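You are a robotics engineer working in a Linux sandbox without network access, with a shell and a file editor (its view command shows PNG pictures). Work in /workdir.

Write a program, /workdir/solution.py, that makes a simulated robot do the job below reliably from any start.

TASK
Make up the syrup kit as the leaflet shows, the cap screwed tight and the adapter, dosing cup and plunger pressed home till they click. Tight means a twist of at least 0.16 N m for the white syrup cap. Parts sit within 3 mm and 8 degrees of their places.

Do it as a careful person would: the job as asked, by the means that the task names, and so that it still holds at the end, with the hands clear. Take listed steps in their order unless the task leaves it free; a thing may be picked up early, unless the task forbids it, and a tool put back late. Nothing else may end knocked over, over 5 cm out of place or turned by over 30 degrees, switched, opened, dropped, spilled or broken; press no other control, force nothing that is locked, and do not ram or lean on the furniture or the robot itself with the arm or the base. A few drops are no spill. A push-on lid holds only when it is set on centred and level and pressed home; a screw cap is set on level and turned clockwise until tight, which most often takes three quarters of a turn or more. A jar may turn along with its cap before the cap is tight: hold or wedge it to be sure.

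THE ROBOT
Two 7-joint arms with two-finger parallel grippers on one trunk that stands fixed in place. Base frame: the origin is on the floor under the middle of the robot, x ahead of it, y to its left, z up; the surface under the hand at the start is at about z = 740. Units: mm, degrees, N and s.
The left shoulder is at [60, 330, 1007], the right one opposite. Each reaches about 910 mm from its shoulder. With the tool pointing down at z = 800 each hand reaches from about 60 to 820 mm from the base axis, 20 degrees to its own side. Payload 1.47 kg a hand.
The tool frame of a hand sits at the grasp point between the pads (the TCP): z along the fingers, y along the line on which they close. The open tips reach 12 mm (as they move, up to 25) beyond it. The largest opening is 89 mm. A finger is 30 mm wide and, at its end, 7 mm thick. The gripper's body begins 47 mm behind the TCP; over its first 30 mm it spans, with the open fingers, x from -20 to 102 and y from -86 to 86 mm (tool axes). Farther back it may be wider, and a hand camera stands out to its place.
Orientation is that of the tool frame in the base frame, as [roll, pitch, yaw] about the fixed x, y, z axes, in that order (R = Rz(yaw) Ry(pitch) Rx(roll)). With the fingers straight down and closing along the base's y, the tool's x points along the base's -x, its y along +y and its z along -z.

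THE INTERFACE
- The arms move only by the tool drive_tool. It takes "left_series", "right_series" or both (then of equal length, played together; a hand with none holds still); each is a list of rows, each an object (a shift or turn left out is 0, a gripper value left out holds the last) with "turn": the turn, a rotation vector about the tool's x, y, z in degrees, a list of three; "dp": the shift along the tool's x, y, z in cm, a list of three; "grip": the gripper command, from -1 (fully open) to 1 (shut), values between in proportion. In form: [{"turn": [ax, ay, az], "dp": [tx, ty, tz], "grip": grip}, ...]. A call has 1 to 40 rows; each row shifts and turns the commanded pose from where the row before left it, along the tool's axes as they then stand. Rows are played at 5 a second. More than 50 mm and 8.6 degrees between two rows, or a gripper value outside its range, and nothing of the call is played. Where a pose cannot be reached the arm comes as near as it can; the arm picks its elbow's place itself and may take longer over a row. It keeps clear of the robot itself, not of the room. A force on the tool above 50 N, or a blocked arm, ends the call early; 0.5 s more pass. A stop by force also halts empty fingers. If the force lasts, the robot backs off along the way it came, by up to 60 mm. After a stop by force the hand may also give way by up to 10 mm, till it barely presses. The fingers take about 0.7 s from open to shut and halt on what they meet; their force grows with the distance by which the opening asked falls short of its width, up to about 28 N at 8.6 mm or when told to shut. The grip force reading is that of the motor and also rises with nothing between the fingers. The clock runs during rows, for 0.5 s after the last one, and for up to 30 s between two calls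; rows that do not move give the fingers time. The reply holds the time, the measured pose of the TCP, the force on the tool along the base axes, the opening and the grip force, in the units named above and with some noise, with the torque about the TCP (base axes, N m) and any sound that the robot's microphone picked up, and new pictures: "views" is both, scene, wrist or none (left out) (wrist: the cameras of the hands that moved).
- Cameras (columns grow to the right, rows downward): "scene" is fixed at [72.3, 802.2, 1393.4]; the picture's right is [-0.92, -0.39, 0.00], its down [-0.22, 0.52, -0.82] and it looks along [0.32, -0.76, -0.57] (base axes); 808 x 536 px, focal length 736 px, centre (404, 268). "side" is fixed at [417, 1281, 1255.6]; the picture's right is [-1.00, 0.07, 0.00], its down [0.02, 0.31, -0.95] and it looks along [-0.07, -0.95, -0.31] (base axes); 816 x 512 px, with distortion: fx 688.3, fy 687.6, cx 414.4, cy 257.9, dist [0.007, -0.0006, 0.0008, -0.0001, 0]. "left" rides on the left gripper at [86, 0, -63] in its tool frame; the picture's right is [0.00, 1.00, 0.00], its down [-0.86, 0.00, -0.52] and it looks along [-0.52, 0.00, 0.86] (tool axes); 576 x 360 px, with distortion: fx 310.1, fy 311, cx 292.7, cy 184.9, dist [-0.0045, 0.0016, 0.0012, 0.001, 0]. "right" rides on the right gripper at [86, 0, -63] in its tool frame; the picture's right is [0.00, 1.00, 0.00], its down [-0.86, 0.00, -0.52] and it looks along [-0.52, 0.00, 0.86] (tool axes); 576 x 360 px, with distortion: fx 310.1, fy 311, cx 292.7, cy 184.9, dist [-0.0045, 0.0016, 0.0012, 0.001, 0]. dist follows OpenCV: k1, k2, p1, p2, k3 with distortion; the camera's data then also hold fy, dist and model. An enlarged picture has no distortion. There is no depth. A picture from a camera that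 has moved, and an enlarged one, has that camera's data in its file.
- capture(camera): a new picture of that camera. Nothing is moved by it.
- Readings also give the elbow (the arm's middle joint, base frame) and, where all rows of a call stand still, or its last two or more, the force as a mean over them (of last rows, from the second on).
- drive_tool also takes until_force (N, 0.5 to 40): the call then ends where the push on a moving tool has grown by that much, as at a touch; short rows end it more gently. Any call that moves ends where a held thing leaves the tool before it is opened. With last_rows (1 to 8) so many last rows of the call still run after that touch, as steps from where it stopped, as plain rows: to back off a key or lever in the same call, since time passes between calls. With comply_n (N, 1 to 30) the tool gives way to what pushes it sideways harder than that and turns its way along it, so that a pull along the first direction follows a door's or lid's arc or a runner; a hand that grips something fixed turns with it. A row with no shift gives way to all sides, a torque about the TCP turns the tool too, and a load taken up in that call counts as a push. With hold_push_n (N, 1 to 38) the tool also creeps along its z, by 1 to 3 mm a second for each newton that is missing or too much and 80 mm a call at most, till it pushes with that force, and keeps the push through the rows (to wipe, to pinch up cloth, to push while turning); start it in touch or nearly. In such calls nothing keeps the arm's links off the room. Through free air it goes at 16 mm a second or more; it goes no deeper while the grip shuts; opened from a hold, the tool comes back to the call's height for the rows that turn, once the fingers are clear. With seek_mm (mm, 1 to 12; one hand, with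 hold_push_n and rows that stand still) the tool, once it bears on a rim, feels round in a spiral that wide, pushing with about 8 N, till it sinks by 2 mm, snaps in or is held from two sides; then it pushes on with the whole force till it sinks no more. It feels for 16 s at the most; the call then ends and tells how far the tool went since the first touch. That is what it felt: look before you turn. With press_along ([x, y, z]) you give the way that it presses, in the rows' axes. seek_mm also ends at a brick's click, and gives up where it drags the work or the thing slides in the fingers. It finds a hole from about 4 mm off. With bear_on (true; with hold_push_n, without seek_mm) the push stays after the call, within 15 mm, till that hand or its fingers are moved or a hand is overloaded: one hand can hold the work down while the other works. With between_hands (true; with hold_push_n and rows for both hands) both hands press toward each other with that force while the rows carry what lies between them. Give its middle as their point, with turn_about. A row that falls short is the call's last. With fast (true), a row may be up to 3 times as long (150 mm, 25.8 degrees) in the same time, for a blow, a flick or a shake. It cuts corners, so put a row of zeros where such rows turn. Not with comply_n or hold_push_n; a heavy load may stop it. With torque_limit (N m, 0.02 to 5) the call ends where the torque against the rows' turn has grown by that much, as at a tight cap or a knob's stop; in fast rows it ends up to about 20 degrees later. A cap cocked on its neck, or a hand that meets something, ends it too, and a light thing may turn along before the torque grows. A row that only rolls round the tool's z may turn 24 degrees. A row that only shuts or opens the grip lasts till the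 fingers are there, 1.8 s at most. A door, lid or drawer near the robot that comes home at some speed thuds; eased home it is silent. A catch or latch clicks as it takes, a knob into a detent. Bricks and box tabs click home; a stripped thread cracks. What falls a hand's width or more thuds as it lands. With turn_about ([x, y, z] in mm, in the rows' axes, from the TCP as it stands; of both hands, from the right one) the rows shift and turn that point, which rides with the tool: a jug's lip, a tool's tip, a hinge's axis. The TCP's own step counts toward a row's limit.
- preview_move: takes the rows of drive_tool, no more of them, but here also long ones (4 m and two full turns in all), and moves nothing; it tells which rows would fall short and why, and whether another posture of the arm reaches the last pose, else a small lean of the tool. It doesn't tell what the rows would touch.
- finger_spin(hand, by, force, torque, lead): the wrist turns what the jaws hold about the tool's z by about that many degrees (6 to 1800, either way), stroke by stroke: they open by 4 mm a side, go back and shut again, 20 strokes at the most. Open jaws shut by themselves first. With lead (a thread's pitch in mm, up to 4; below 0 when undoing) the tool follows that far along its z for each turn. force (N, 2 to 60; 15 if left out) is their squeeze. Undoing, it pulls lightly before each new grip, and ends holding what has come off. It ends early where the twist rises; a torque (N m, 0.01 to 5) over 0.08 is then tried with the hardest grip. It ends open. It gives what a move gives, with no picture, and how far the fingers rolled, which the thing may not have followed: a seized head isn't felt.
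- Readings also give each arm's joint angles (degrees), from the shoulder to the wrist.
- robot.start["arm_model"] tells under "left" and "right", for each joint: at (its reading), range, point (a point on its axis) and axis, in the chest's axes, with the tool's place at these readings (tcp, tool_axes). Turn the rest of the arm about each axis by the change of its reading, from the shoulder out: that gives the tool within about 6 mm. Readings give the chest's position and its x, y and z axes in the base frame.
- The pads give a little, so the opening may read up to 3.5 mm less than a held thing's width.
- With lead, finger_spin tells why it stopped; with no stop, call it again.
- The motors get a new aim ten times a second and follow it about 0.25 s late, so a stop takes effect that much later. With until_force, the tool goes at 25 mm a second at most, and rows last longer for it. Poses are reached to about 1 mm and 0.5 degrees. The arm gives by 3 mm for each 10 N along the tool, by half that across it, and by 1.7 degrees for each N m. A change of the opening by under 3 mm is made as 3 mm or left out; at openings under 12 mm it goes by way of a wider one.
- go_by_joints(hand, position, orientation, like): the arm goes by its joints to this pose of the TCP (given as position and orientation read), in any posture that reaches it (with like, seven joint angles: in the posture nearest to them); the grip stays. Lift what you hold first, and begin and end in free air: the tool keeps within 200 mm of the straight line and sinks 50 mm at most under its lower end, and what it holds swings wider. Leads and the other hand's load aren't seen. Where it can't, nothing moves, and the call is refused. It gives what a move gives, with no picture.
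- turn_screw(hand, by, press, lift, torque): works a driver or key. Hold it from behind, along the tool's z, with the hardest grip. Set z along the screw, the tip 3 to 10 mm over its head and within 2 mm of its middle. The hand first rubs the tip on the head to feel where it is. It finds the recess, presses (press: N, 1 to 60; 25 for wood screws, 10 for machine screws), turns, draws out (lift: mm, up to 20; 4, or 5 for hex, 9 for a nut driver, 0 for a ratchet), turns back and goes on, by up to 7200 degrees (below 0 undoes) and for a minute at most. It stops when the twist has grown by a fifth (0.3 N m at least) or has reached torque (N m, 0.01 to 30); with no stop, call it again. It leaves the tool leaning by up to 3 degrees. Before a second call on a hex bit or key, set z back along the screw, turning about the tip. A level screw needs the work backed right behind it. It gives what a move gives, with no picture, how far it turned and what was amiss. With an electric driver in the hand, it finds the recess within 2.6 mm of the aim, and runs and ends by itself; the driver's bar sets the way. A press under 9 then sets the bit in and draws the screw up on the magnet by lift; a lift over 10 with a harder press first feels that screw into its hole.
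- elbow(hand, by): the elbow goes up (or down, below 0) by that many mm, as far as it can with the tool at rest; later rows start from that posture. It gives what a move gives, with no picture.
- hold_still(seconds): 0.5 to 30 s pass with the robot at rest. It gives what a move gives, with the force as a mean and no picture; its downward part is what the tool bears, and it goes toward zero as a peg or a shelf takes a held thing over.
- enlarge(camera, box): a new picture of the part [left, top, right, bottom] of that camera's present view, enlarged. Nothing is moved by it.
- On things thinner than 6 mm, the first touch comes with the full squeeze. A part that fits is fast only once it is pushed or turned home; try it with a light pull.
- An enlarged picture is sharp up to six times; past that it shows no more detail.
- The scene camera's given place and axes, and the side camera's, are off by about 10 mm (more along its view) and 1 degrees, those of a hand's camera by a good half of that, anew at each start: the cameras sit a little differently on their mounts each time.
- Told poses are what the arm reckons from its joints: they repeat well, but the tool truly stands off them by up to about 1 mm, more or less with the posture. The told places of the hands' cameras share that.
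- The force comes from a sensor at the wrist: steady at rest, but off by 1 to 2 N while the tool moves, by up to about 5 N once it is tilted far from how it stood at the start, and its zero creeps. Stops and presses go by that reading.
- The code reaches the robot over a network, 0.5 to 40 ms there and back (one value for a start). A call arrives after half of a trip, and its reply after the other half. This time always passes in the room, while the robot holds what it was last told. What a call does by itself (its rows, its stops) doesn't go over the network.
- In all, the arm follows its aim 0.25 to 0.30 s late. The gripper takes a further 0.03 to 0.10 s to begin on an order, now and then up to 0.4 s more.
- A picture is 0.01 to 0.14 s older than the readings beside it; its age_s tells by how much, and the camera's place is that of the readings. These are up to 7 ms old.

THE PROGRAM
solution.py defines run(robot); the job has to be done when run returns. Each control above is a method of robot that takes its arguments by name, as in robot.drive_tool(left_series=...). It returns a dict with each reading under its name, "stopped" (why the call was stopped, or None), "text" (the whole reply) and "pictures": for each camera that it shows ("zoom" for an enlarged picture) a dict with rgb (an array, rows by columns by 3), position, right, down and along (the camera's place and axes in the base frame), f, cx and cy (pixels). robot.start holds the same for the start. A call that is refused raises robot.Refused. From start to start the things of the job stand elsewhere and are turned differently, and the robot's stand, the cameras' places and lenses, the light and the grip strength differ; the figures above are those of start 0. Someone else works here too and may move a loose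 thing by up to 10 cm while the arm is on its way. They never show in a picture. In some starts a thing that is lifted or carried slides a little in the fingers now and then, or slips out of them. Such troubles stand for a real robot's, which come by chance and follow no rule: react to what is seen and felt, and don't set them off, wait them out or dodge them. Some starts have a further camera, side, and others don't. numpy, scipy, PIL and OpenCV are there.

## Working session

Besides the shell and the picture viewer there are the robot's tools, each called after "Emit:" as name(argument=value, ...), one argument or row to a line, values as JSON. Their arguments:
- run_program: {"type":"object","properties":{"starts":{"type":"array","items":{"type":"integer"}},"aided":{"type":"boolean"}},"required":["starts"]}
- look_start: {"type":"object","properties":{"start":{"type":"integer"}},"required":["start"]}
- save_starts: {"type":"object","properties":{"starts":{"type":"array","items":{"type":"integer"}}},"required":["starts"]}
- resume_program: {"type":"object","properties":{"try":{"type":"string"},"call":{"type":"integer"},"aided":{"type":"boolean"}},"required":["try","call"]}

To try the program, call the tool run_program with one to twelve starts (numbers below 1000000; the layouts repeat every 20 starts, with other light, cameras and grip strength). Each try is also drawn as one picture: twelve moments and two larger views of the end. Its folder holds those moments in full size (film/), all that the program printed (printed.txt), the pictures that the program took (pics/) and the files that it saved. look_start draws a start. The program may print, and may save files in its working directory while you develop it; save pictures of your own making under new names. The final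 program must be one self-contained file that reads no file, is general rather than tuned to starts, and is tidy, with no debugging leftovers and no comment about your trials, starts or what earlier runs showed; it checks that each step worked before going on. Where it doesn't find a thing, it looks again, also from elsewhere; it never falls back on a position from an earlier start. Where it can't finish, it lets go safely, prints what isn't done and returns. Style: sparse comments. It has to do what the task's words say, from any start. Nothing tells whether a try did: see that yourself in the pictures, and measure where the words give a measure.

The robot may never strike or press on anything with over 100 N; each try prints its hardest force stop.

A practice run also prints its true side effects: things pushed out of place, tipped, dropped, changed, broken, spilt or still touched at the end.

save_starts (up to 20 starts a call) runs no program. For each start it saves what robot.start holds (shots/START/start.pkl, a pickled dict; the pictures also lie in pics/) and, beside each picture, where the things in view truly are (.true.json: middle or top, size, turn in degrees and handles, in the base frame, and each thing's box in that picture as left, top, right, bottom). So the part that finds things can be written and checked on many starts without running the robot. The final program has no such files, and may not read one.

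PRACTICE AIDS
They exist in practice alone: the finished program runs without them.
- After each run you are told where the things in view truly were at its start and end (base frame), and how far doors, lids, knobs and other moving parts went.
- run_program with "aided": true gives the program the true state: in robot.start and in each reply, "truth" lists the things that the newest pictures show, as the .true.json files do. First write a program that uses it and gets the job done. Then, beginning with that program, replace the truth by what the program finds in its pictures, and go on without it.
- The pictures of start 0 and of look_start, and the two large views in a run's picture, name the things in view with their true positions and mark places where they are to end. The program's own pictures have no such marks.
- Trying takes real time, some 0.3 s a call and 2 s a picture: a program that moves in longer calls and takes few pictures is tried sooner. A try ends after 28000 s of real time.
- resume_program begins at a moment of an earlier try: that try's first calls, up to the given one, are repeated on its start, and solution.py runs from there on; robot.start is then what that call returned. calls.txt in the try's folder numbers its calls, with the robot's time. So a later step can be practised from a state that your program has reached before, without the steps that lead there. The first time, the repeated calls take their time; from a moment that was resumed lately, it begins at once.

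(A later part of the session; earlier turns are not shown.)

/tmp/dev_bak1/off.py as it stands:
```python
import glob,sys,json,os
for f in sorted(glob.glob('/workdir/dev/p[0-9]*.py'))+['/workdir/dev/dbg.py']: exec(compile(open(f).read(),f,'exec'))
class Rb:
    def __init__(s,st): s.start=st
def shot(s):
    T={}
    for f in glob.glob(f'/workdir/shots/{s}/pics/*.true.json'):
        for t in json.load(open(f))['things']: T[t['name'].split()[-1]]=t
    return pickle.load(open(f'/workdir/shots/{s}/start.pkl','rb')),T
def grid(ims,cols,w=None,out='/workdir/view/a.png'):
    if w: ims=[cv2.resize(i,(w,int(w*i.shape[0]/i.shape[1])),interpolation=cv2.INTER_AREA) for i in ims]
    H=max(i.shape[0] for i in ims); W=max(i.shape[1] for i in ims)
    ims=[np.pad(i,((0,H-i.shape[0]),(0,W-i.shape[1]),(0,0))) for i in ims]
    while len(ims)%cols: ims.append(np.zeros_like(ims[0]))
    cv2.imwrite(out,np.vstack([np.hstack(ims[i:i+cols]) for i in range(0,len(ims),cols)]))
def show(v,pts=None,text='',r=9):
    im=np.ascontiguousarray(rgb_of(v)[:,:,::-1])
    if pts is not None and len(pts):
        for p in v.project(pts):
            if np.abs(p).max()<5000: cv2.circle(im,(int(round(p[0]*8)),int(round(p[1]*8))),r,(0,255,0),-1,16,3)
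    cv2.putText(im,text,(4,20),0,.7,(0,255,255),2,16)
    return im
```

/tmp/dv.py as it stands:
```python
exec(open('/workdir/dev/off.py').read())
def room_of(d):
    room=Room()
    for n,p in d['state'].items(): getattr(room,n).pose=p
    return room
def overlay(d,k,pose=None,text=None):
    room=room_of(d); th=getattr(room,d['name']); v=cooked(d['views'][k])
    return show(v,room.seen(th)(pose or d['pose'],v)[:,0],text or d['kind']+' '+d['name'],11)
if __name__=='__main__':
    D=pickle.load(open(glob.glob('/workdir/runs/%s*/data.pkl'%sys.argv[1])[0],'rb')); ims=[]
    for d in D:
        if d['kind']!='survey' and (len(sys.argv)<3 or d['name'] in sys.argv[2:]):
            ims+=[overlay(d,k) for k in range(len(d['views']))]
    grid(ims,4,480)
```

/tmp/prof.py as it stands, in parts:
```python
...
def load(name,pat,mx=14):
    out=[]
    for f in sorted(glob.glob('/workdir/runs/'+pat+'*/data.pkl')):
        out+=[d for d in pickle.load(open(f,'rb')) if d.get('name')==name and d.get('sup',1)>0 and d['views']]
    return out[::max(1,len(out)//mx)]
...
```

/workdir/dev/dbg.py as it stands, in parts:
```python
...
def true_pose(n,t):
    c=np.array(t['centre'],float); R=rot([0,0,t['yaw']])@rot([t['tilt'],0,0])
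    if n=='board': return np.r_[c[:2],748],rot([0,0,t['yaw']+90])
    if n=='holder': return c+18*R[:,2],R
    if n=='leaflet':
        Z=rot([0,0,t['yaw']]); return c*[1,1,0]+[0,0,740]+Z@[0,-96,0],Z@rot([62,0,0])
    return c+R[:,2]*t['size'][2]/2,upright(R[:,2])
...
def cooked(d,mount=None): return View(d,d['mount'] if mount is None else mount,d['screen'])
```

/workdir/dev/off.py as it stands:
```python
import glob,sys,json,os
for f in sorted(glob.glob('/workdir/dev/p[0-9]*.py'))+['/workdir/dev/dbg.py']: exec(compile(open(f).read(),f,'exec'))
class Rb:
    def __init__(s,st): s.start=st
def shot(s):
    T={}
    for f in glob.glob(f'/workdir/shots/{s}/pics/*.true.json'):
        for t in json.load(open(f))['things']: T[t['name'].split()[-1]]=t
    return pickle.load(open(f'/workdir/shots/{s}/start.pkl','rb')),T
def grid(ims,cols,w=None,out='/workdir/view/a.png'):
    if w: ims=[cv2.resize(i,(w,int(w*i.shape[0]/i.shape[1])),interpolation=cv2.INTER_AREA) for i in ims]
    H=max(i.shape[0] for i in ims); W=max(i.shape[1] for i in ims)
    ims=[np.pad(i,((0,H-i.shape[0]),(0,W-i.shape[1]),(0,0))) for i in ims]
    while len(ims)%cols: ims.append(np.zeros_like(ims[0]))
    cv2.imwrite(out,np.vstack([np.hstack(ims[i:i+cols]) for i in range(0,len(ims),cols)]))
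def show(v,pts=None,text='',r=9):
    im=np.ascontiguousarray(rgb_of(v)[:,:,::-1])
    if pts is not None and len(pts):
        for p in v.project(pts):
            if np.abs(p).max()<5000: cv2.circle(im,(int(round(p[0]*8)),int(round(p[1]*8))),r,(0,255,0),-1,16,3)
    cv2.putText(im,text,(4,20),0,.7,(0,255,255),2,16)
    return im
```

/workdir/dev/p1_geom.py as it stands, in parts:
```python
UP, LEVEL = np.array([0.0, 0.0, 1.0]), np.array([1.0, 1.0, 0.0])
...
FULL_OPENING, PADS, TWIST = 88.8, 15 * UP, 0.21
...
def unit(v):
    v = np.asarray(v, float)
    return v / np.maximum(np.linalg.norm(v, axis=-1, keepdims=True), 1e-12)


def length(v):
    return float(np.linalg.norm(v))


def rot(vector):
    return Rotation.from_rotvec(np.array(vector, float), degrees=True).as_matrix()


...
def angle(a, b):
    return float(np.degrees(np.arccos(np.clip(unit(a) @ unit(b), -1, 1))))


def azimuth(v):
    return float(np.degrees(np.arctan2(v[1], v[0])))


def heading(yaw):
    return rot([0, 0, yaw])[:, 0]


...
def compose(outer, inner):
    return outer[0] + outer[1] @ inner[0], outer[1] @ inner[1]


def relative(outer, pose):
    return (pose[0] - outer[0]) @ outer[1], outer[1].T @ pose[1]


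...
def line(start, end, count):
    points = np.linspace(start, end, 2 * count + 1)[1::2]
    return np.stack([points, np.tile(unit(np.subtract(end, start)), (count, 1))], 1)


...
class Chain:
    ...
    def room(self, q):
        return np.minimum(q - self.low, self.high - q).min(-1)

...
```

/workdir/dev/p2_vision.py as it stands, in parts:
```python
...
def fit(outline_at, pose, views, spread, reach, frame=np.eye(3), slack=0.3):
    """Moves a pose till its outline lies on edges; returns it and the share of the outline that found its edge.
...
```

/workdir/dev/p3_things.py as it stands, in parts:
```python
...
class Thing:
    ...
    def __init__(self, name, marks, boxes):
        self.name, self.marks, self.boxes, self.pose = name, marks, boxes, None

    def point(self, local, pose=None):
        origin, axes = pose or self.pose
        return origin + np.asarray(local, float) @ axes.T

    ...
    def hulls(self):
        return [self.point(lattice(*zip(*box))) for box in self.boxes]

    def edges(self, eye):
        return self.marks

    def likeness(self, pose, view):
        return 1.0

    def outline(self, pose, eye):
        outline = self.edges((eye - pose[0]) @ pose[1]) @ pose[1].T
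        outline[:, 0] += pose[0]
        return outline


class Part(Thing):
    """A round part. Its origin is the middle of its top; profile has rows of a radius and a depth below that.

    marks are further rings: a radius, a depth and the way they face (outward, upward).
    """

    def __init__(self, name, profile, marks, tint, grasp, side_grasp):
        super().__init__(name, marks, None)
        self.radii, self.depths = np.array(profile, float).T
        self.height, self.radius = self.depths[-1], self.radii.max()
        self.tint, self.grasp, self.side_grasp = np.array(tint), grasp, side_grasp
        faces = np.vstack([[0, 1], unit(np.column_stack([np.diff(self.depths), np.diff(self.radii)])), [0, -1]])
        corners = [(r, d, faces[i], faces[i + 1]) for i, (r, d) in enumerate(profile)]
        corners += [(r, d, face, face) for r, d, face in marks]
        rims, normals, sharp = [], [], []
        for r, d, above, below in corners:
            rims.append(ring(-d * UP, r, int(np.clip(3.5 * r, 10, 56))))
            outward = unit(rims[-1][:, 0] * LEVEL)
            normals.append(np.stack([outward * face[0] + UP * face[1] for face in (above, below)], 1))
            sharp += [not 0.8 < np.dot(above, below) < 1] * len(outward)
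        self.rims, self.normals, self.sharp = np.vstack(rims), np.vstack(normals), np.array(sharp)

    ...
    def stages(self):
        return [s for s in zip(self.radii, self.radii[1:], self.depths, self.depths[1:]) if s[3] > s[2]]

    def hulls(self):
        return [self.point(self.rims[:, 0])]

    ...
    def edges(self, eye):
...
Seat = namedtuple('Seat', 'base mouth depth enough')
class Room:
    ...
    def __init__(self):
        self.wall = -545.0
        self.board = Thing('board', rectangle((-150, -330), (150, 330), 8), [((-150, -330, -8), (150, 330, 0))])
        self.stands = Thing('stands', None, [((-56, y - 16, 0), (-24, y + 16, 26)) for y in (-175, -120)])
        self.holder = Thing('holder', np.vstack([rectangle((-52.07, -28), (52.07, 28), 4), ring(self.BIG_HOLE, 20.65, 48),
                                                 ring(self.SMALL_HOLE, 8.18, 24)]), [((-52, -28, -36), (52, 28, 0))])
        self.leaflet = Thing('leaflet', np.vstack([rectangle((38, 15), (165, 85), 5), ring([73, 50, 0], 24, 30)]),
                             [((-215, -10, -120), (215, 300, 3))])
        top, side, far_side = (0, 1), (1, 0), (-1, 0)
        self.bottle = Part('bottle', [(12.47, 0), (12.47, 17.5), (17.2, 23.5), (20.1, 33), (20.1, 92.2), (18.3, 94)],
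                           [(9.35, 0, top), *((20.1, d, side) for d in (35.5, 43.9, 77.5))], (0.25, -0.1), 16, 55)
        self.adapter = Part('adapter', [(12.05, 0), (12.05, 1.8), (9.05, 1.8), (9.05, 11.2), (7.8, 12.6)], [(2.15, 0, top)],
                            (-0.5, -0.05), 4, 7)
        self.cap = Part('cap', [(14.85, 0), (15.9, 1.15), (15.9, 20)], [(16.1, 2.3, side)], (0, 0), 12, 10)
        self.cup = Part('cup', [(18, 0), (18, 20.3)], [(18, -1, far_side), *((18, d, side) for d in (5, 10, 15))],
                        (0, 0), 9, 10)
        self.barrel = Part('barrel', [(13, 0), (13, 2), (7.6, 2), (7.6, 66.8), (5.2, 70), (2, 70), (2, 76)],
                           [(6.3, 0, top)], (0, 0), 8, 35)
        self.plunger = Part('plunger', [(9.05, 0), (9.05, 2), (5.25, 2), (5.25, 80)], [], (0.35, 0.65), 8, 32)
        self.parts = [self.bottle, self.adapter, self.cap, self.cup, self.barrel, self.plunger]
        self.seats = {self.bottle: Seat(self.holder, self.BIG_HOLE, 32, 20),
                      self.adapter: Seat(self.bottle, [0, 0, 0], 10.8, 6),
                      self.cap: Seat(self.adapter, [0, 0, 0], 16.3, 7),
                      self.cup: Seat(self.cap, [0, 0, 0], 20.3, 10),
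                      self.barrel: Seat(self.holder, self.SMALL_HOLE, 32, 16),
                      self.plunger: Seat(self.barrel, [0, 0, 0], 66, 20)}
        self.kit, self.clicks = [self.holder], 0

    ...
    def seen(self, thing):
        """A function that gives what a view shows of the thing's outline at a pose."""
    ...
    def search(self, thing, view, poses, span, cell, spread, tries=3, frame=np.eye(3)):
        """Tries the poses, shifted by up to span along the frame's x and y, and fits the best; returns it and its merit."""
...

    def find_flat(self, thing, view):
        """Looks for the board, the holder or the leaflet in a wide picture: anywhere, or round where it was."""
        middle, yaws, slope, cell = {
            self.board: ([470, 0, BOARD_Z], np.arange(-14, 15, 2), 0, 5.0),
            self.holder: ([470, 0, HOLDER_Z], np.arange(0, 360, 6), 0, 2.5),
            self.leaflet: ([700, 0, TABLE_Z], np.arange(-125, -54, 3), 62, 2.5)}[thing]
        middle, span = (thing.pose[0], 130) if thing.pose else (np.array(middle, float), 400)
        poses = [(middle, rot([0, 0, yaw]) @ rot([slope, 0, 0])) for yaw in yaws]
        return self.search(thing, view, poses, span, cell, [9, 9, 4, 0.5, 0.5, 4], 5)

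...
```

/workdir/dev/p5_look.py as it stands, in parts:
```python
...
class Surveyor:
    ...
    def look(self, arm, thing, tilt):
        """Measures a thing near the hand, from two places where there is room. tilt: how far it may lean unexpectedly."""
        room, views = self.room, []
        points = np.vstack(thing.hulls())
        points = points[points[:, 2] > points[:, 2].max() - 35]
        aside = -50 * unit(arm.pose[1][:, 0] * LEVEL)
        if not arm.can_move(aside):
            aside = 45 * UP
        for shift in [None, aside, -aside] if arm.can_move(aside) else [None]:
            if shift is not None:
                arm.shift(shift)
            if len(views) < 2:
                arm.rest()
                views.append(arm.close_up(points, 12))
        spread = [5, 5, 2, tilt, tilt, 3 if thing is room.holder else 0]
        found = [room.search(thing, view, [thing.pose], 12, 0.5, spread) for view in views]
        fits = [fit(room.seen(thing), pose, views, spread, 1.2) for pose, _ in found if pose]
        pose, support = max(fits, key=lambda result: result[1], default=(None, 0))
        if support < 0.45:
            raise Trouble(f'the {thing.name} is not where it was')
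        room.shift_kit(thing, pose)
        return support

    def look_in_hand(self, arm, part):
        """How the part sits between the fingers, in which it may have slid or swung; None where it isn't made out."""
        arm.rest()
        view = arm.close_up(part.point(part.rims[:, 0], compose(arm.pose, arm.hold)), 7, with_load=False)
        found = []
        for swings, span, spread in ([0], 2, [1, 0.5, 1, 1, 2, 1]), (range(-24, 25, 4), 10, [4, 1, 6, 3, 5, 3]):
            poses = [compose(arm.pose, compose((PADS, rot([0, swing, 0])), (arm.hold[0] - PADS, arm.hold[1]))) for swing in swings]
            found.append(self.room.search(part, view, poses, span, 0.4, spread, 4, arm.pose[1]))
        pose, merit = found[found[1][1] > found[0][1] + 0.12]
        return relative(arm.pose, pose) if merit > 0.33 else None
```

View /workdir/view/a.png

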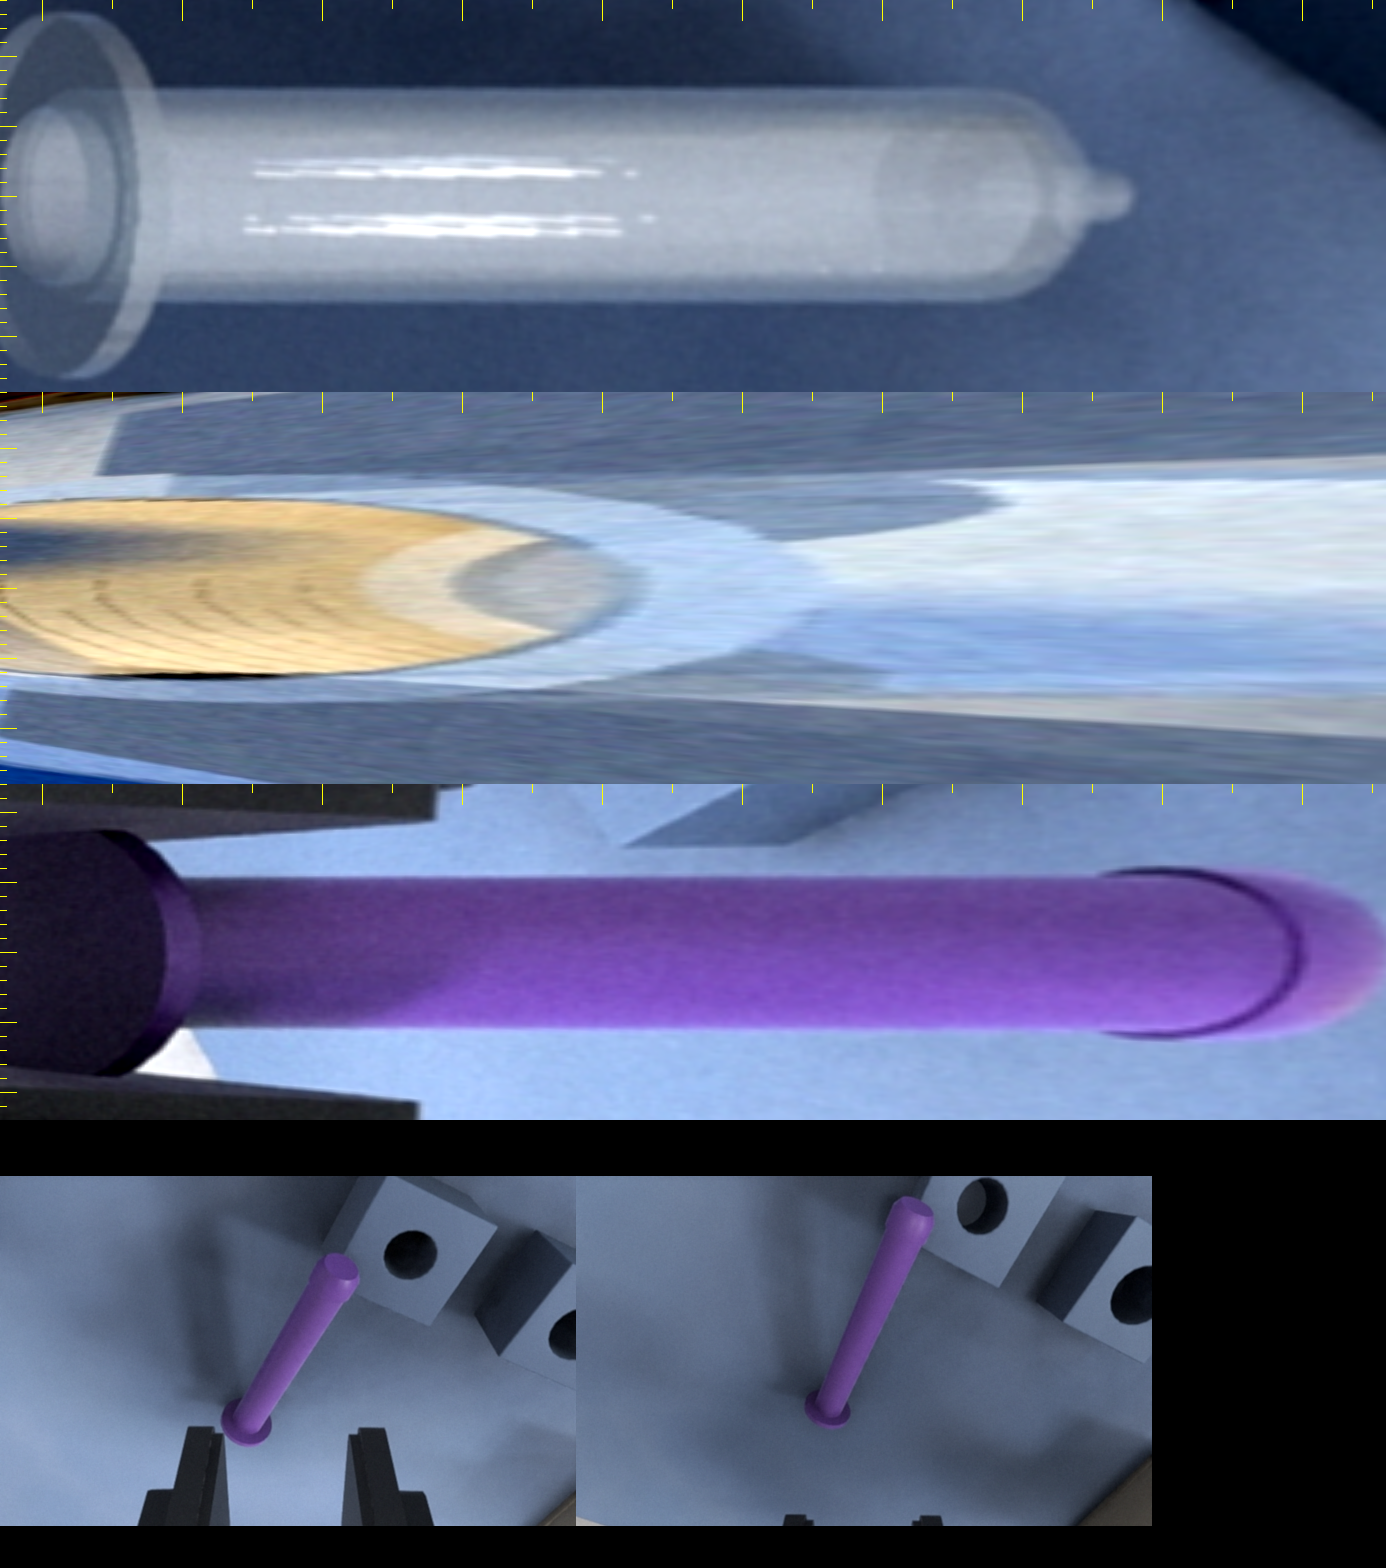

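```bash
cd /workdir; python3 - <<'E'
p='dev/p3_things.py'; s=open(p).read()
s=s.replace('''    marks are further rings: a radius, a depth and the way they face (outward, upward).
''','''    marks are further rings: a radius, a depth and the way they face (outward, upward). bore shows through a clear wall.
''')
s=s.replace("def __init__(self, name, profile, marks, tint, grasp, side_grasp):","def __init__(self, name, profile, marks, tint, grasp, side_grasp, bore=()):")
s=s.replace("self.tint, self.grasp, self.side_grasp = np.array(tint), grasp, side_grasp","self.tint, self.grasp, self.side_grasp, self.bore = np.array(tint), grasp, side_grasp, bore")
i=s.index("    def edges(self, eye):\n        facing"); j=s.index("Seat = ")
s=s[:i]+'''    def edges(self, eye):
        def flanks(stages):
            for r0, r1, d0, d1 in stages:
                cosine = (r0 - (r1 - r0) / (d1 - d0) * (eye[2] + d0)) / max(np.hypot(eye[0], eye[1]), 1e-6)
                for side in (1, -1) if abs(cosine) < 0.97 and d1 - d0 > 2.2 else ():
                    outward = heading(azimuth(eye) + side * np.degrees(np.arccos(cosine)))
                    count = int((d1 - d0) * length(unit(eye) * LEVEL) / (2 if self.bore else 1.2)) + 1
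                    yield line(r0 * outward - d0 * UP, r1 * outward - d1 * UP, count)

        facing = (self.normals * (eye - self.rims[:, :1])).sum(-1) > 0
        outline = np.vstack([self.rims[np.where(self.sharp, facing.any(1), facing[:, 0] != facing[:, 1])], *flanks(self.stages())])
        points, rays = outline[:, :1], eye - outline[:, :1]
        depths = np.concatenate([self.depths[:-1] + 0.01, np.linspace(0, self.height, 30)])
        shares = (-depths - points[..., 2]) / np.where(rays[..., 2], rays[..., 2], 1e-9)
        away = np.linalg.norm((points + shares[..., None] * rays)[..., :2], axis=-1)
        hidden = ((shares > 0.002) & (away < np.interp(depths, self.depths, self.radii) - 0.08)).any(1)
        return np.vstack([outline[~hidden], *flanks(self.bore)])


'''+s[j:]
s=s.replace("[(6.3, 0, top)], (0, 0), 8, 35)","[(6.3, 0, top)], (0, 0), 8, 35, bore=[(6.3, 6.3, 6, 66)])")
s=s.replace("[(9.05, 0), (9.05, 2), (5.25, 2), (5.25, 80)], [], (0.35, 0.65), 8, 32)","[(9.05, 0), (9.05, 2), (5.25, 2), (5.25, 73), (6, 73), (6, 78), (4.5, 80)], [],\n                            (0.35, 0.65), 8, 32)")
s=s.replace("Seat(self.barrel, [0, 0, 0], 66, 20)","Seat(self.barrel, [0, 0, 0], 65, 40)")
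s=s.replace('''    def find_flat(''','''    def measure(self, thing, views, tilt):
        """The pose of a thing near where it was, and its support. tilt: how far it may lean unexpectedly."""
        middle, spread = np.vstack(thing.hulls()).mean(0), [5, 5, 2, tilt, tilt, 3 * (thing is self.holder)]
        turns = range(-12, 13, 2) if 45 < angle(thing.pose[1][:, 2], UP) < 135 else [0]
        poses = [compose((middle, rot(turn * UP)), (thing.pose[0] - middle, thing.pose[1])) for turn in turns]
        found = [self.search(thing, view, poses, 12, 0.5, spread) for view in views]
        fits = [fit(self.seen(thing), pose, views, spread, 1.2) for pose, _ in found if pose]
        return max(fits, key=lambda result: result[1], default=(None, 0))

    def measure_held(self, part, view, tool, hold):
        """The pose in the tool frame of a part that may have slid or swung between the fingers, and its merit."""
        found = []
        for swings, span, spread in ([0], 2, [1, 0.5, 1, 1, 2, 1]), (range(-24, 25, 3), 10, [4, 1, 6, 3, 5, 3]):
            poses = [compose(tool, compose((PADS, rot([0, swing, 0])), (hold[0] - PADS, hold[1]))) for swing in swings]
            found.append(self.search(part, view, poses, span, 0.4, spread, 4, tool[1]))
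        pose, merit = found[found[1][1] > found[0][1] + 0.12]
        return pose and relative(tool, pose), merit

    def find_flat(''')
open(p,'w').write(s)
p='dev/p5_look.py'; s=open(p).read()
i=s.index("        spread = [5, 5, 2, tilt"); j=s.index("        if support < 0.45")
s=s[:i]+"        pose, support = room.measure(thing, views, tilt)\n"+s[j:]
i=s.index("        found = []\n        for swings")
s=s[:i]+'''        hold, merit = self.room.measure_held(part, view, arm.pose, arm.hold)
        return hold if merit > 0.33 else None


'''
s=s.replace('''        """How the part sits between the fingers, in which it may have slid or swung; None where it isn't made out."""''','''        """The part's pose in the tool frame; None where it isn't made out."""''')
s=s.replace('''"""Measures a thing near the hand, from two places where there is room. tilt: how far it may lean unexpectedly."""''','''"""Measures a thing near the hand, from two places where there is room."""''')
open(p,'w').write(s)
E
cat > /tmp/rp.py <<'E'
exec(open('/tmp/dv.py').read().split("if __name__")[0])
from multiprocessing import Pool
cv2.setNumThreads(1)
def replay(a):
    f,d=a; room=room_of(d); room.kit=[getattr(room,k) for k in d['kit']]; th=getattr(room,d['name']); V=[cooked(v) for v in d['views']]
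    if not V: return None
    if d['kind']=='look': pose,s=room.measure(th,V,*d['args'])
    else:
        h,s=room.measure_held(th,V[0],d['tool'],d['hold']); pose=h and compose(d['tool'],h)
    pose=pose or d['start']; t=true_pose(th.name,d['T'][th.name]); H=th.height if th.name!='holder' else 0
    mid=lambda p:p[0]-p[1][:,2]*H/2
    mv=(th.point([0,0,-H],pose)-th.point([0,0,-H],d['start']))@(d['tool'][1] if d['kind']!='look' else np.eye(3))
    txt='%s #%d %s %s %.2f>%.2f err %s %.1f end moved %s %.1f'%(f.split('/')[-2][:3]+'_'+f.split('start')[1].split('/')[0],d.get('n',0),'held' if d.get('held') else 'pre ' if d['kind']!='look' else 'look',th.name[:4],d.get('sup',0),s,(mid(pose)-mid(t)).round(1),angle(pose[1][:,2],t[1][:,2]),mv.round(1),angle(pose[1][:,2],d['start'][1][:,2]))
    return txt,s,[show(v,room.seen(th)(pose,v)[:,0],txt[:12]+' %.2f'%s,11) for v in V]
if __name__=='__main__':
    J=[(f,d) for f in sorted(glob.glob('/workdir/runs/'+sys.argv[1]+'*/data.pkl')) for d in pickle.load(open(f,'rb')) if d.get('name') in sys.argv[2].split(',') and d['kind'].startswith('look')]
    with Pool(2) as P: R=[r for r in P.map(replay,J,1) if r]
    lim=float(sys.argv[3]) if len(sys.argv)>3 else 2
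    print('\n'.join(r[0] for r in R if r[1]<lim)); print('mean',np.mean([r[1] for r in R]),len(R))
    grid([i for r in sorted(R,key=lambda r:r[1]) for i in r[2]][:12],4,480)
E
OMP_NUM_THREADS=1 python3 /tmp/rp.py 031 barrel,plunger
```

```text
031_43 #524 look barr 0.00>0.69 err [-0.7  1.5  1.3] 10.0 end moved [-5.  -3.5  1.1] 10.0
031_43 #585 look barr 0.00>0.71 err [-0.3  1.5  1.2] 10.0 end moved [-4.6 -3.5  1.1] 10.0
031_43 #645 look barr 0.00>0.70 err [-0.5  1.3  1.4] 10.0 end moved [-4.8 -3.7  1.3] 10.0
031_45 #547 look barr 0.87>0.73 err [ 0.3 -0.2  0.9] 2.4 end moved [ 1.6 -1.1  0.9] 2.4
031_45 #554 pre  barr 0.95>0.87 err [ 0.4 -0.4  0.6] 2.4 end moved [ 0.1 -0.2  0.2] 0.1
031_45 #559 held barr 0.87>0.75 err [-0.6 -0.6  1.5] 2.1 end moved [ 0.2 -0.9  0.6] 0.3
031_45 #572 look barr 0.00>0.75 err [-0.6 -0.8  0.2] 1.2 end moved [ 0.5 -4.8 -0.4] 3.1
031_45 #632 look barr 0.85>0.72 err [-0.3 -0.1 -1. ] 1.1 end moved [-0.3  0.5 -1.4] 1.1
031_45 #636 pre  barr 0.83>0.76 err [-0.8 -0.1 -0.4] 1.1 end moved [-0.   0.1 -0.9] 0.4
031_45 #651 held barr 0.99>0.93 err [0.5 0.8 0.5] 0.4 end moved [-0.2 -1.2 -1. ] 0.7
031_45 #665 look barr 0.98>0.87 err [ 0.5  0.1 -0.2] 0.0 end moved [ 0.2 -0.4 -0.6] 0.0
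031_45 #676 look plun 0.89>0.89 err [ 0.6  0.1 -0.5] 0.5 end moved [ 1.   0.2 -0.5] 0.5
031_45 #683 pre  plun 0.86>0.85 err [-0.2 -0.  -1. ] 0.3 end moved [-0.6 -0.3  0.5] 0.3
031_45 #693 held barr 0.94>0.86 err [-0.1 -0.4 -0.2] 0.3 end moved [-0.7 -0.7  0. ] 0.4
031_45 #695 held plun 0.86>0.81 err [-0.3 -0.8 -1.8] 0.4 end moved [-1.1  0.4  2.2] 0.4
031_45 #713 held barr 0.87>0.82 err [ 3.1  2.  -0.9] 5.0 end moved [ 4.1  3.7 -0.5] 0.3
031_45 #715 held plun 0.89>0.64 err [-3.5 -1.7 -5.4] 3.9 end moved [6.8 2.4 0.7] 8.1
031_45 #733 held barr 0.86>0.78 err [ 3.   1.7 -0.9] 5.0 end moved [ 3.4  4.2 -0.4] 0.2
031_45 #735 held plun 0.95>0.76 err [-3.4 -2.  -4.3] 2.4 end moved [-0.3 -0.5 -0.5] 0.5
031_45 #806 look plun 0.00>0.19 err [-1.   3.8  0.5] 8.6 end moved [ 0.8 -1.9  1. ] 8.6
031_47 #436 look barr 0.00>0.61 err [ 0.1 -0.   0.6] 2.8 end moved [-2.8 -0.8  1.2] 1.9
031_47 #529 look barr 0.00>0.62 err [0.1 0.1 0.8] 2.8 end moved [1.8 0.5 1.4] 2.8
031_47 #613 look barr 0.00>0.63 err [0.1 0.  0.7] 2.8 end moved [1.8 0.4 1.3] 2.8
031_47 #714 look barr 0.00>0.63 err [0.1 0.1 0.8] 2.7 end moved [1.8 0.4 1.4] 2.7
031_50 #403 look barr 0.48>0.73 err [-0.1 -0.5  0.8] 2.4 end moved [-2.6 -1.1  0.9] 2.4
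031_50 #411 look barr 0.88>0.79 err [-0.1 -0.3  0.9] 2.3 end moved [0.3 0.4 0.1] 1.1
031_50 #418 pre  barr 0.91>0.90 err [-0.3 -0.4  1.1] 2.4 end moved [ 0.3  0.3 -0.2] 0.2
031_50 #433 held barr 0.63>0.66 err [0.3 0.1 1.1] 1.0 end moved [-0.8  0.2 -0.6] 0.3
031_50 #448 look barr 0.99>0.99 err [ 1.  -0.2  0.9] 0.4 end moved [ 0.1  0.7 -0.3] 0.4
031_50 #457 look plun 0.92>0.92 err [0.6 0.7 0.3] 0.5 end moved [0.8 1.  0.3] 0.5
031_50 #464 pre  plun 0.89>0.88 err [-0.1  0.   0.1] 0.5 end moved [-0.7  0.1  0.2] 0.5
031_50 #474 held barr 0.95>0.89 err [-0.4  0.6  0.6] 0.4 end moved [-1.8  0.7 -0.4] 0.7
031_50 #476 held plun 0.83>0.86 err [-1.  -0.3 -0.3] 1.2 end moved [-0.9 -1.2  0. ] 0.7
031_50 #490 look plun 0.00>0.46 err [ 3.3  2.1 20.5] 0.3 end moved [1.7 1.4 1. ] 0.4
031_50 #558 look plun 0.99>0.99 err [0.6 1.  0.8] 0.4 end moved [0.7 1.2 0.8] 0.4
031_52 #449 look barr 0.00>0.48 err [ 0.1 -0.5 -0.1] 2.1 end moved [-2.4 -3.   0.2] 1.2
031_52 #544 look barr 0.47>0.79 err [ 0.1 -0.5  0.5] 2.5 end moved [1.2 0.7 1. ] 2.5
031_52 #548 pre  barr 0.80>0.71 err [ 0.7 -1.3  0.7] 2.4 end moved [ 0.3 -1.9  2.4] 3.0
031_52 #553 held barr 0.68>0.54 err [ 0.1 -0.6  1.5] 2.6 end moved [0.9 0.4 1.7] 0.9
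031_52 #565 look barr 0.71>0.56 err [-0.3 -0.4  0.5] 6.9 end moved [ 0.1 -3.5 -0.5] 1.9
031_52 #577 look barr 0.55>0.36 err [-0.2 -1.   0.8] 5.8 end moved [ 0.  -1.3 -0.3] 1.2
031_52 #584 pre  barr 0.87>0.81 err [-0.1 -0.2  0.5] 7.0 end moved [ 0.1 -0.   0.3] 0.3
031_52 #598 held barr 0.58>0.51 err [ 1.6 -3.2 -2.1] 1.4 end moved [ 2.4 -0.3 -1.2] 0.9
031_52 #612 look barr 0.98>0.97 err [-0.4 -0.6 -0.2] 0.2 end moved [ 0.1  0.1 -1.3] 0.2
031_52 #622 look plun 0.89>0.88 err [-0.1  0.2  0. ] 0.5 end moved [0.2 0.2 0. ] 0.5
031_52 #629 pre  plun 0.88>0.86 err [-1.6 -0.3 -0.4] 0.7 end moved [-1.7 -0.3  0.5] 0.7
031_52 #639 held barr 0.92>0.88 err [-0.8 -1.1  0.3] 0.4 end moved [-0.6 -0.5  0.5] 0.4
031_52 #641 held plun 0.89>0.88 err [-0.5 -1.  -0.5] 0.6 end moved [-1.4  0.1  0.3] 0.4
031_52 #655 look plun 0.50>0.44 err [ 5.3  4.3 17.1] 0.5 end moved [ 6.1  4.7 -1.6] 0.5
031_52 #663 look plun 0.00>0.35 err [ 7.6  9.5 20. ] 1.7 end moved [0.3 2.6 1.1] 0.3
031_52 #742 look plun 0.96>0.96 err [-0.6 -0.8 -0.4] 0.7 end moved [-0.8 -1.2 -0.4] 0.7
031_55 #484 look barr 0.00>0.38 err [ 0.1 -0.1 -0.9] 2.2 end moved [-2.   1.7 -0.9] 2.2
031_55 #579 look barr 0.00>0.36 err [ 0.2 -0.4 -1.1] 2.3 end moved [ 1.2 -1.6 -1. ] 2.3
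031_55 #641 look barr 0.00>0.38 err [-0.   0.1 -1.3] 2.2 end moved [ 0.9 -1.  -1.3] 2.2
031_55 #695 look barr 0.00>0.39 err [ 0.3 -0.5 -1.1] 2.4 end moved [ 1.3 -1.8 -1.1] 2.4
mean 0.7111417887658292 55
```

```bash
cd /workdir; ls -la dev; wc -l dev/*.py; cat dev/mk.sh; cat dev/p0_head.py dev/p1_geom.py
```

```text
total 124
drwxr-xr-x 3 agent agent  4096 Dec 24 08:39 .
drwxr-xr-x 9 agent agent  4096 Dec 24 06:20 ..
-rw-r--r-- 1 agent agent   960 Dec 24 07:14 c1.py
-rw-r--r-- 1 agent agent   959 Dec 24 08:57 c2.py
-rw-r--r-- 1 agent agent  1447 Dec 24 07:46 c3.py
-rw-r--r-- 1 agent agent   960 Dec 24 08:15 c4.py
-rw-r--r-- 1 agent agent  2050 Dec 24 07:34 dbg.py
-rw-r--r-- 1 agent agent  2954 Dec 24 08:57 dbg2.py
-rwxr-xr-x 1 agent agent    98 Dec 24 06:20 mk.sh
-rw-r--r-- 1 agent agent  1199 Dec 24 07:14 off.py
drwxr-xr-x 2 agent agent  4096 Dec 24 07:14 old
-rw-r--r-- 1 agent agent   376 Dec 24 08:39 p0_head.py
-rw-r--r-- 1 agent agent  8053 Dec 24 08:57 p1_geom.py
-rw-r--r-- 1 agent agent  7862 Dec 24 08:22 p2_vision.py
-rw-r--r-- 1 agent agent 16939 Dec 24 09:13 p3_things.py
-rw-r--r-- 1 agent agent 11681 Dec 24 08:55 p4_arm.py
-rw-r--r-- 1 agent agent  6138 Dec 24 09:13 p5_look.py
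-rw-r--r-- 1 agent agent 14251 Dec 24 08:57 p6_job.py
-rw-r--r-- 1 agent agent   594 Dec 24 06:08 sheet.py
   15 dev/c1.py
   15 dev/c2.py
   20 dev/c3.py
   12 dev/c4.py
   36 dev/dbg.py
   60 dev/dbg2.py
   22 dev/off.py
   13 dev/p0_head.py
  197 dev/p1_geom.py
  143 dev/p2_vision.py
  278 dev/p3_things.py
  216 dev/p4_arm.py
  126 dev/p5_look.py
  293 dev/p6_job.py
   10 dev/sheet.py
 1456 total
#!/bin/bash
cd /workdir; cat dev/p[0-9]*.py "$@" > solution.py; python3 -m py_compile solution.py
"""Makes up the syrup kit: bottle, adapter, cap, dosing cup, syringe barrel and plunger.

Units are mm, degrees and N. A pose is a pair (position, rotation matrix) in the base frame.
"""
import re
from collections import namedtuple

import cv2
import numpy as np
from scipy import ndimage
from scipy.optimize import least_squares
from scipy.spatial.transform import Rotation

UP, LEVEL = np.array([0.0, 0.0, 1.0]), np.array([1.0, 1.0, 0.0])
TABLE_Z, BOARD_Z, HOLDER_Z = 740.0, 748.0, 784.0
FULL_OPENING, PADS, TWIST = 88.8, 15 * UP, 0.21
PARKED, RAISED = np.array([0.0, -52, 0, 135, 0, 97, 90]), np.array([0.0, -20, 0, 110, 0, 90, 90])


class Trouble(Exception):
    """A step went wrong in a way that looking again and retrying may mend."""


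# ---------------------------------------------------------------- geometry

def unit(v):
    v = np.asarray(v, float)
    return v / np.maximum(np.linalg.norm(v, axis=-1, keepdims=True), 1e-12)


def length(v):
    return float(np.linalg.norm(v))


def rot(vector):
    return Rotation.from_rotvec(np.array(vector, float), degrees=True).as_matrix()


def rotvec(R):
    return Rotation.from_matrix(R).as_rotvec(degrees=True)


def angle(a, b):
    return float(np.degrees(np.arccos(np.clip(unit(a) @ unit(b), -1, 1))))


def azimuth(v):
    return float(np.degrees(np.arctan2(v[1], v[0])))


def heading(yaw):
    return rot([0, 0, yaw])[:, 0]


def align(a, b):
    """The shortest rotation that takes direction a to direction b."""
    normal = np.cross(unit(a), unit(b))
    return rot(angle(a, b) * (unit(normal) if length(normal) > 1e-9 else across(a)[0]))


def across(axis):
    """Two unit vectors square to axis and to each other."""
    axis = unit(axis)
    u = unit(np.cross(axis, np.where(np.abs(axis[..., 2:]) < 0.9, UP, [1.0, 0, 0])))
    return u, np.cross(axis, u)


def downward(yaw, tilt=0.0):
    """Fingers down with the camera toward yaw; tilt swings the fingertips toward the camera's side."""
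    return rot([0, 0, yaw]) @ np.diag([1.0, -1, -1]) @ rot([0, tilt, 0])


def blend(a, b, share):
    return a[0] + share * (b[0] - a[0]), a[1] @ rot(share * rotvec(a[1].T @ b[1]))


def compose(outer, inner):
    return outer[0] + outer[1] @ inner[0], outer[1] @ inner[1]


def relative(outer, pose):
    return (pose[0] - outer[0]) @ outer[1], outer[1].T @ pose[1]


def placed(pose, spheres):
    return np.column_stack([pose[0] + spheres[:, :3] @ pose[1].T, spheres[:, 3]])


def lattice(*ranges):
    return np.stack(np.meshgrid(*ranges, indexing='ij'), -1).reshape(-1, len(ranges))


def upright(axis):
    """A rotation whose third column is axis and whose second is level."""
    side = across(axis)[0]
    return np.array([np.cross(side, unit(axis)), side, unit(axis)]).T


def box_distance(points, low, high):
    d = np.maximum(np.array(low) - points, points - np.array(high))
    return np.linalg.norm(np.maximum(d, 0), axis=-1) + np.minimum(d.max(-1), 0)


def ring(centre, radius, count):
    """A level circle as an outline: rows of a point and its tangent."""
    t = np.linspace(0, 2 * np.pi, count, endpoint=False)
    outward = np.stack([np.cos(t), np.sin(t), 0 * t], -1)
    return np.stack([centre + radius * outward, np.cross(UP, outward)], 1)


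def line(start, end, count):
    points = np.linspace(start, end, 2 * count + 1)[1::2]
    return np.stack([points, np.tile(unit(np.subtract(end, start)), (count, 1))], 1)


def rectangle(low, high, spacing):
    corners = np.array([[low[0], low[1], 0], [high[0], low[1], 0], [high[0], high[1], 0], [low[0], high[1], 0]])
    return np.vstack([line(a, b, int(length(b - a) / spacing)) for a, b in zip(corners, np.roll(corners, -1, 0))])


# ---------------------------------------------------------------- the robot's shape

def finger_reach(opening):
    """How far the fingertips stand beyond the TCP."""
    return np.sqrt(55.0 ** 2 - (opening / 2 - 9) ** 2) - 30


def gripper_spheres(opening):
    """Rows of x, y, z and radius in the tool frame."""
    tip, y = finger_reach(opening), opening / 2
    corner = np.interp(opening, [15, 40, 89], [54, 64, 80]), np.interp(opening, [15, 40, 89], [-45, -51, -69])
    finger = np.vstack([
        lattice([-14, 14], [y + 1, y + 6], [tip - 1], [1.2]),
        lattice(np.linspace(-12, 12, 5), [y + 3.5], tip - np.array([3.6, 10, 18, 27, 36]), [3.6]),
        lattice([-3, 3], [y + 8.5], tip - np.array([13.5, 21, 29, 37]), [5.5]),
        lattice([-7, 7], [y + 11], [tip - 46], [8]),
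        np.linspace([0, y + 19, tip - 54, 9], [0, *corner, 9], 4)])
    body = np.vstack([
        lattice([-8, 4, 16], np.linspace(-40, 40, 6), [-60], [13]),
        lattice([-6, 8], [-28, 0, 28], [-85], [25]),
        lattice([0], [-14, 14], [-115, -145], [39]),
        lattice([-45], [-7, 7], [-92, -112], [15]),
        [[0, 0, -175, 40], [0, -48, -166, 12], [93, 0, -81, 20], [72, 0, -96, 9], [54, 0, -108, 9]]])
    return np.vstack([finger, finger * [1, -1, 1, 1], body])


class Chain:
    """Kinematics of one arm, for many postures at once."""

    def __init__(self, start, hand):
        model = start['arm_model'][hand]
        chest, frame = np.array(start['chest position']), np.array(start['chest axes'])
        self.rest = np.array(model['at'])
        self.low, self.high = np.array(model['range']).T
        self.points = np.array(model['point']) @ frame + chest
        self.axes = unit(np.array(model['axis']) @ frame)
        self.tcp = np.array(model['tcp']) @ frame + chest
        self.tool = rot(rotvec((np.array(model['tool_axes']) @ frame).T))
        self.side = 1 if hand == 'left' else -1

    def forward(self, joints):
        turn = np.radians(np.atleast_2d(joints) - self.rest)[:, :, None, None]
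        R, shift = np.tile(np.eye(3), (len(turn), 1, 1)), 0
        points, axes = [], []
        for i in range(7):
            points.append(R @ self.points[i] + shift)
            axes.append(R @ self.axes[i])
            K = np.cross(np.eye(3), self.axes[i])
            R = R @ (np.eye(3) + np.sin(turn[:, i]) * K + (1 - np.cos(turn[:, i])) * (K @ K))
            shift = points[-1] - R @ self.points[i]
        return R @ self.tcp + shift, R @ self.tool, np.stack(points, 1), np.stack(axes, 1)

    def inverse(self, position, rotation, seeds, steps=30):
        """Postures near the seeds, with the third joint kept as it is, and which of them reach the pose."""
        q = np.array(np.atleast_2d(seeds), float)
        for _ in range(steps):
            tcp, tool, points, axes = self.forward(q)
            miss = np.hstack([(position - tcp) / 200, np.radians(rotvec(rotation @ tool.transpose(0, 2, 1)))])
            if np.abs(miss).max() < 5e-4:
                break
            J = np.concatenate([np.cross(axes, tcp[:, None] - points) / 200, axes], 2)
            J[:, 2] = 0
            step = np.degrees(J @ np.linalg.solve(J.transpose(0, 2, 1) @ J + 2e-3 * np.eye(6), miss[..., None]))[..., 0]
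            q += step / np.maximum(1, np.abs(step).max(1) / 25)[:, None]
            q[:, [4, 6]] = (q[:, [4, 6]] + 180) % 360 - 180
            q[:, [0, 1, 3, 5]] = np.clip(q, self.low, self.high)[:, [0, 1, 3, 5]]
        return q, (np.linalg.norm(miss, axis=1) < 3e-3) & (self.room(q) > 6)

    def room(self, q):
        return np.minimum(q - self.low, self.high - q).min(-1)

    def spheres(self, joints, hand_spheres):
        """Centres (posture, sphere, xyz) and radii that cover the arm and its hand."""
        tcp, tool, p, a = self.forward(joints)
        forearm, outer, wrist = a[:, 4] * -self.side, a[:, 3] * self.side, a[:, 5] * self.side
        bend = p[:, 4] - 225 * forearm
        heel = p[:, 6] - 97 * tool[:, :, 2]
        links = [(p[:, 1], p[:, 2], 60, 5),
                 (p[:, 3] - 40 * outer, p[:, 3] + 65 * outer, 55, 3),
                 (p[:, 3] + 65 * outer, bend + 65 * outer, 52, 4),
                 (bend, p[:, 4] - 110 * forearm, 48, 3),
                 (p[:, 4] - 70 * forearm + 25 * wrist, p[:, 4] + 45 * wrist, 46, 3),
                 (p[:, 4] - 10 * wrist, heel, 46, 3),
                 (heel, p[:, 6] - 50 * tool[:, :, 2], 43, 2)]
        centres = [np.linspace(start, end, count, axis=1) for start, end, _, count in links]
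        radii = [np.full(count, radius) for _, _, radius, count in links]
        centres.append(tcp[:, None] + hand_spheres[:, :3] @ tool.transpose(0, 2, 1))
        return np.concatenate(centres, 1), np.concatenate(radii + [hand_spheres[:, 3]])
```

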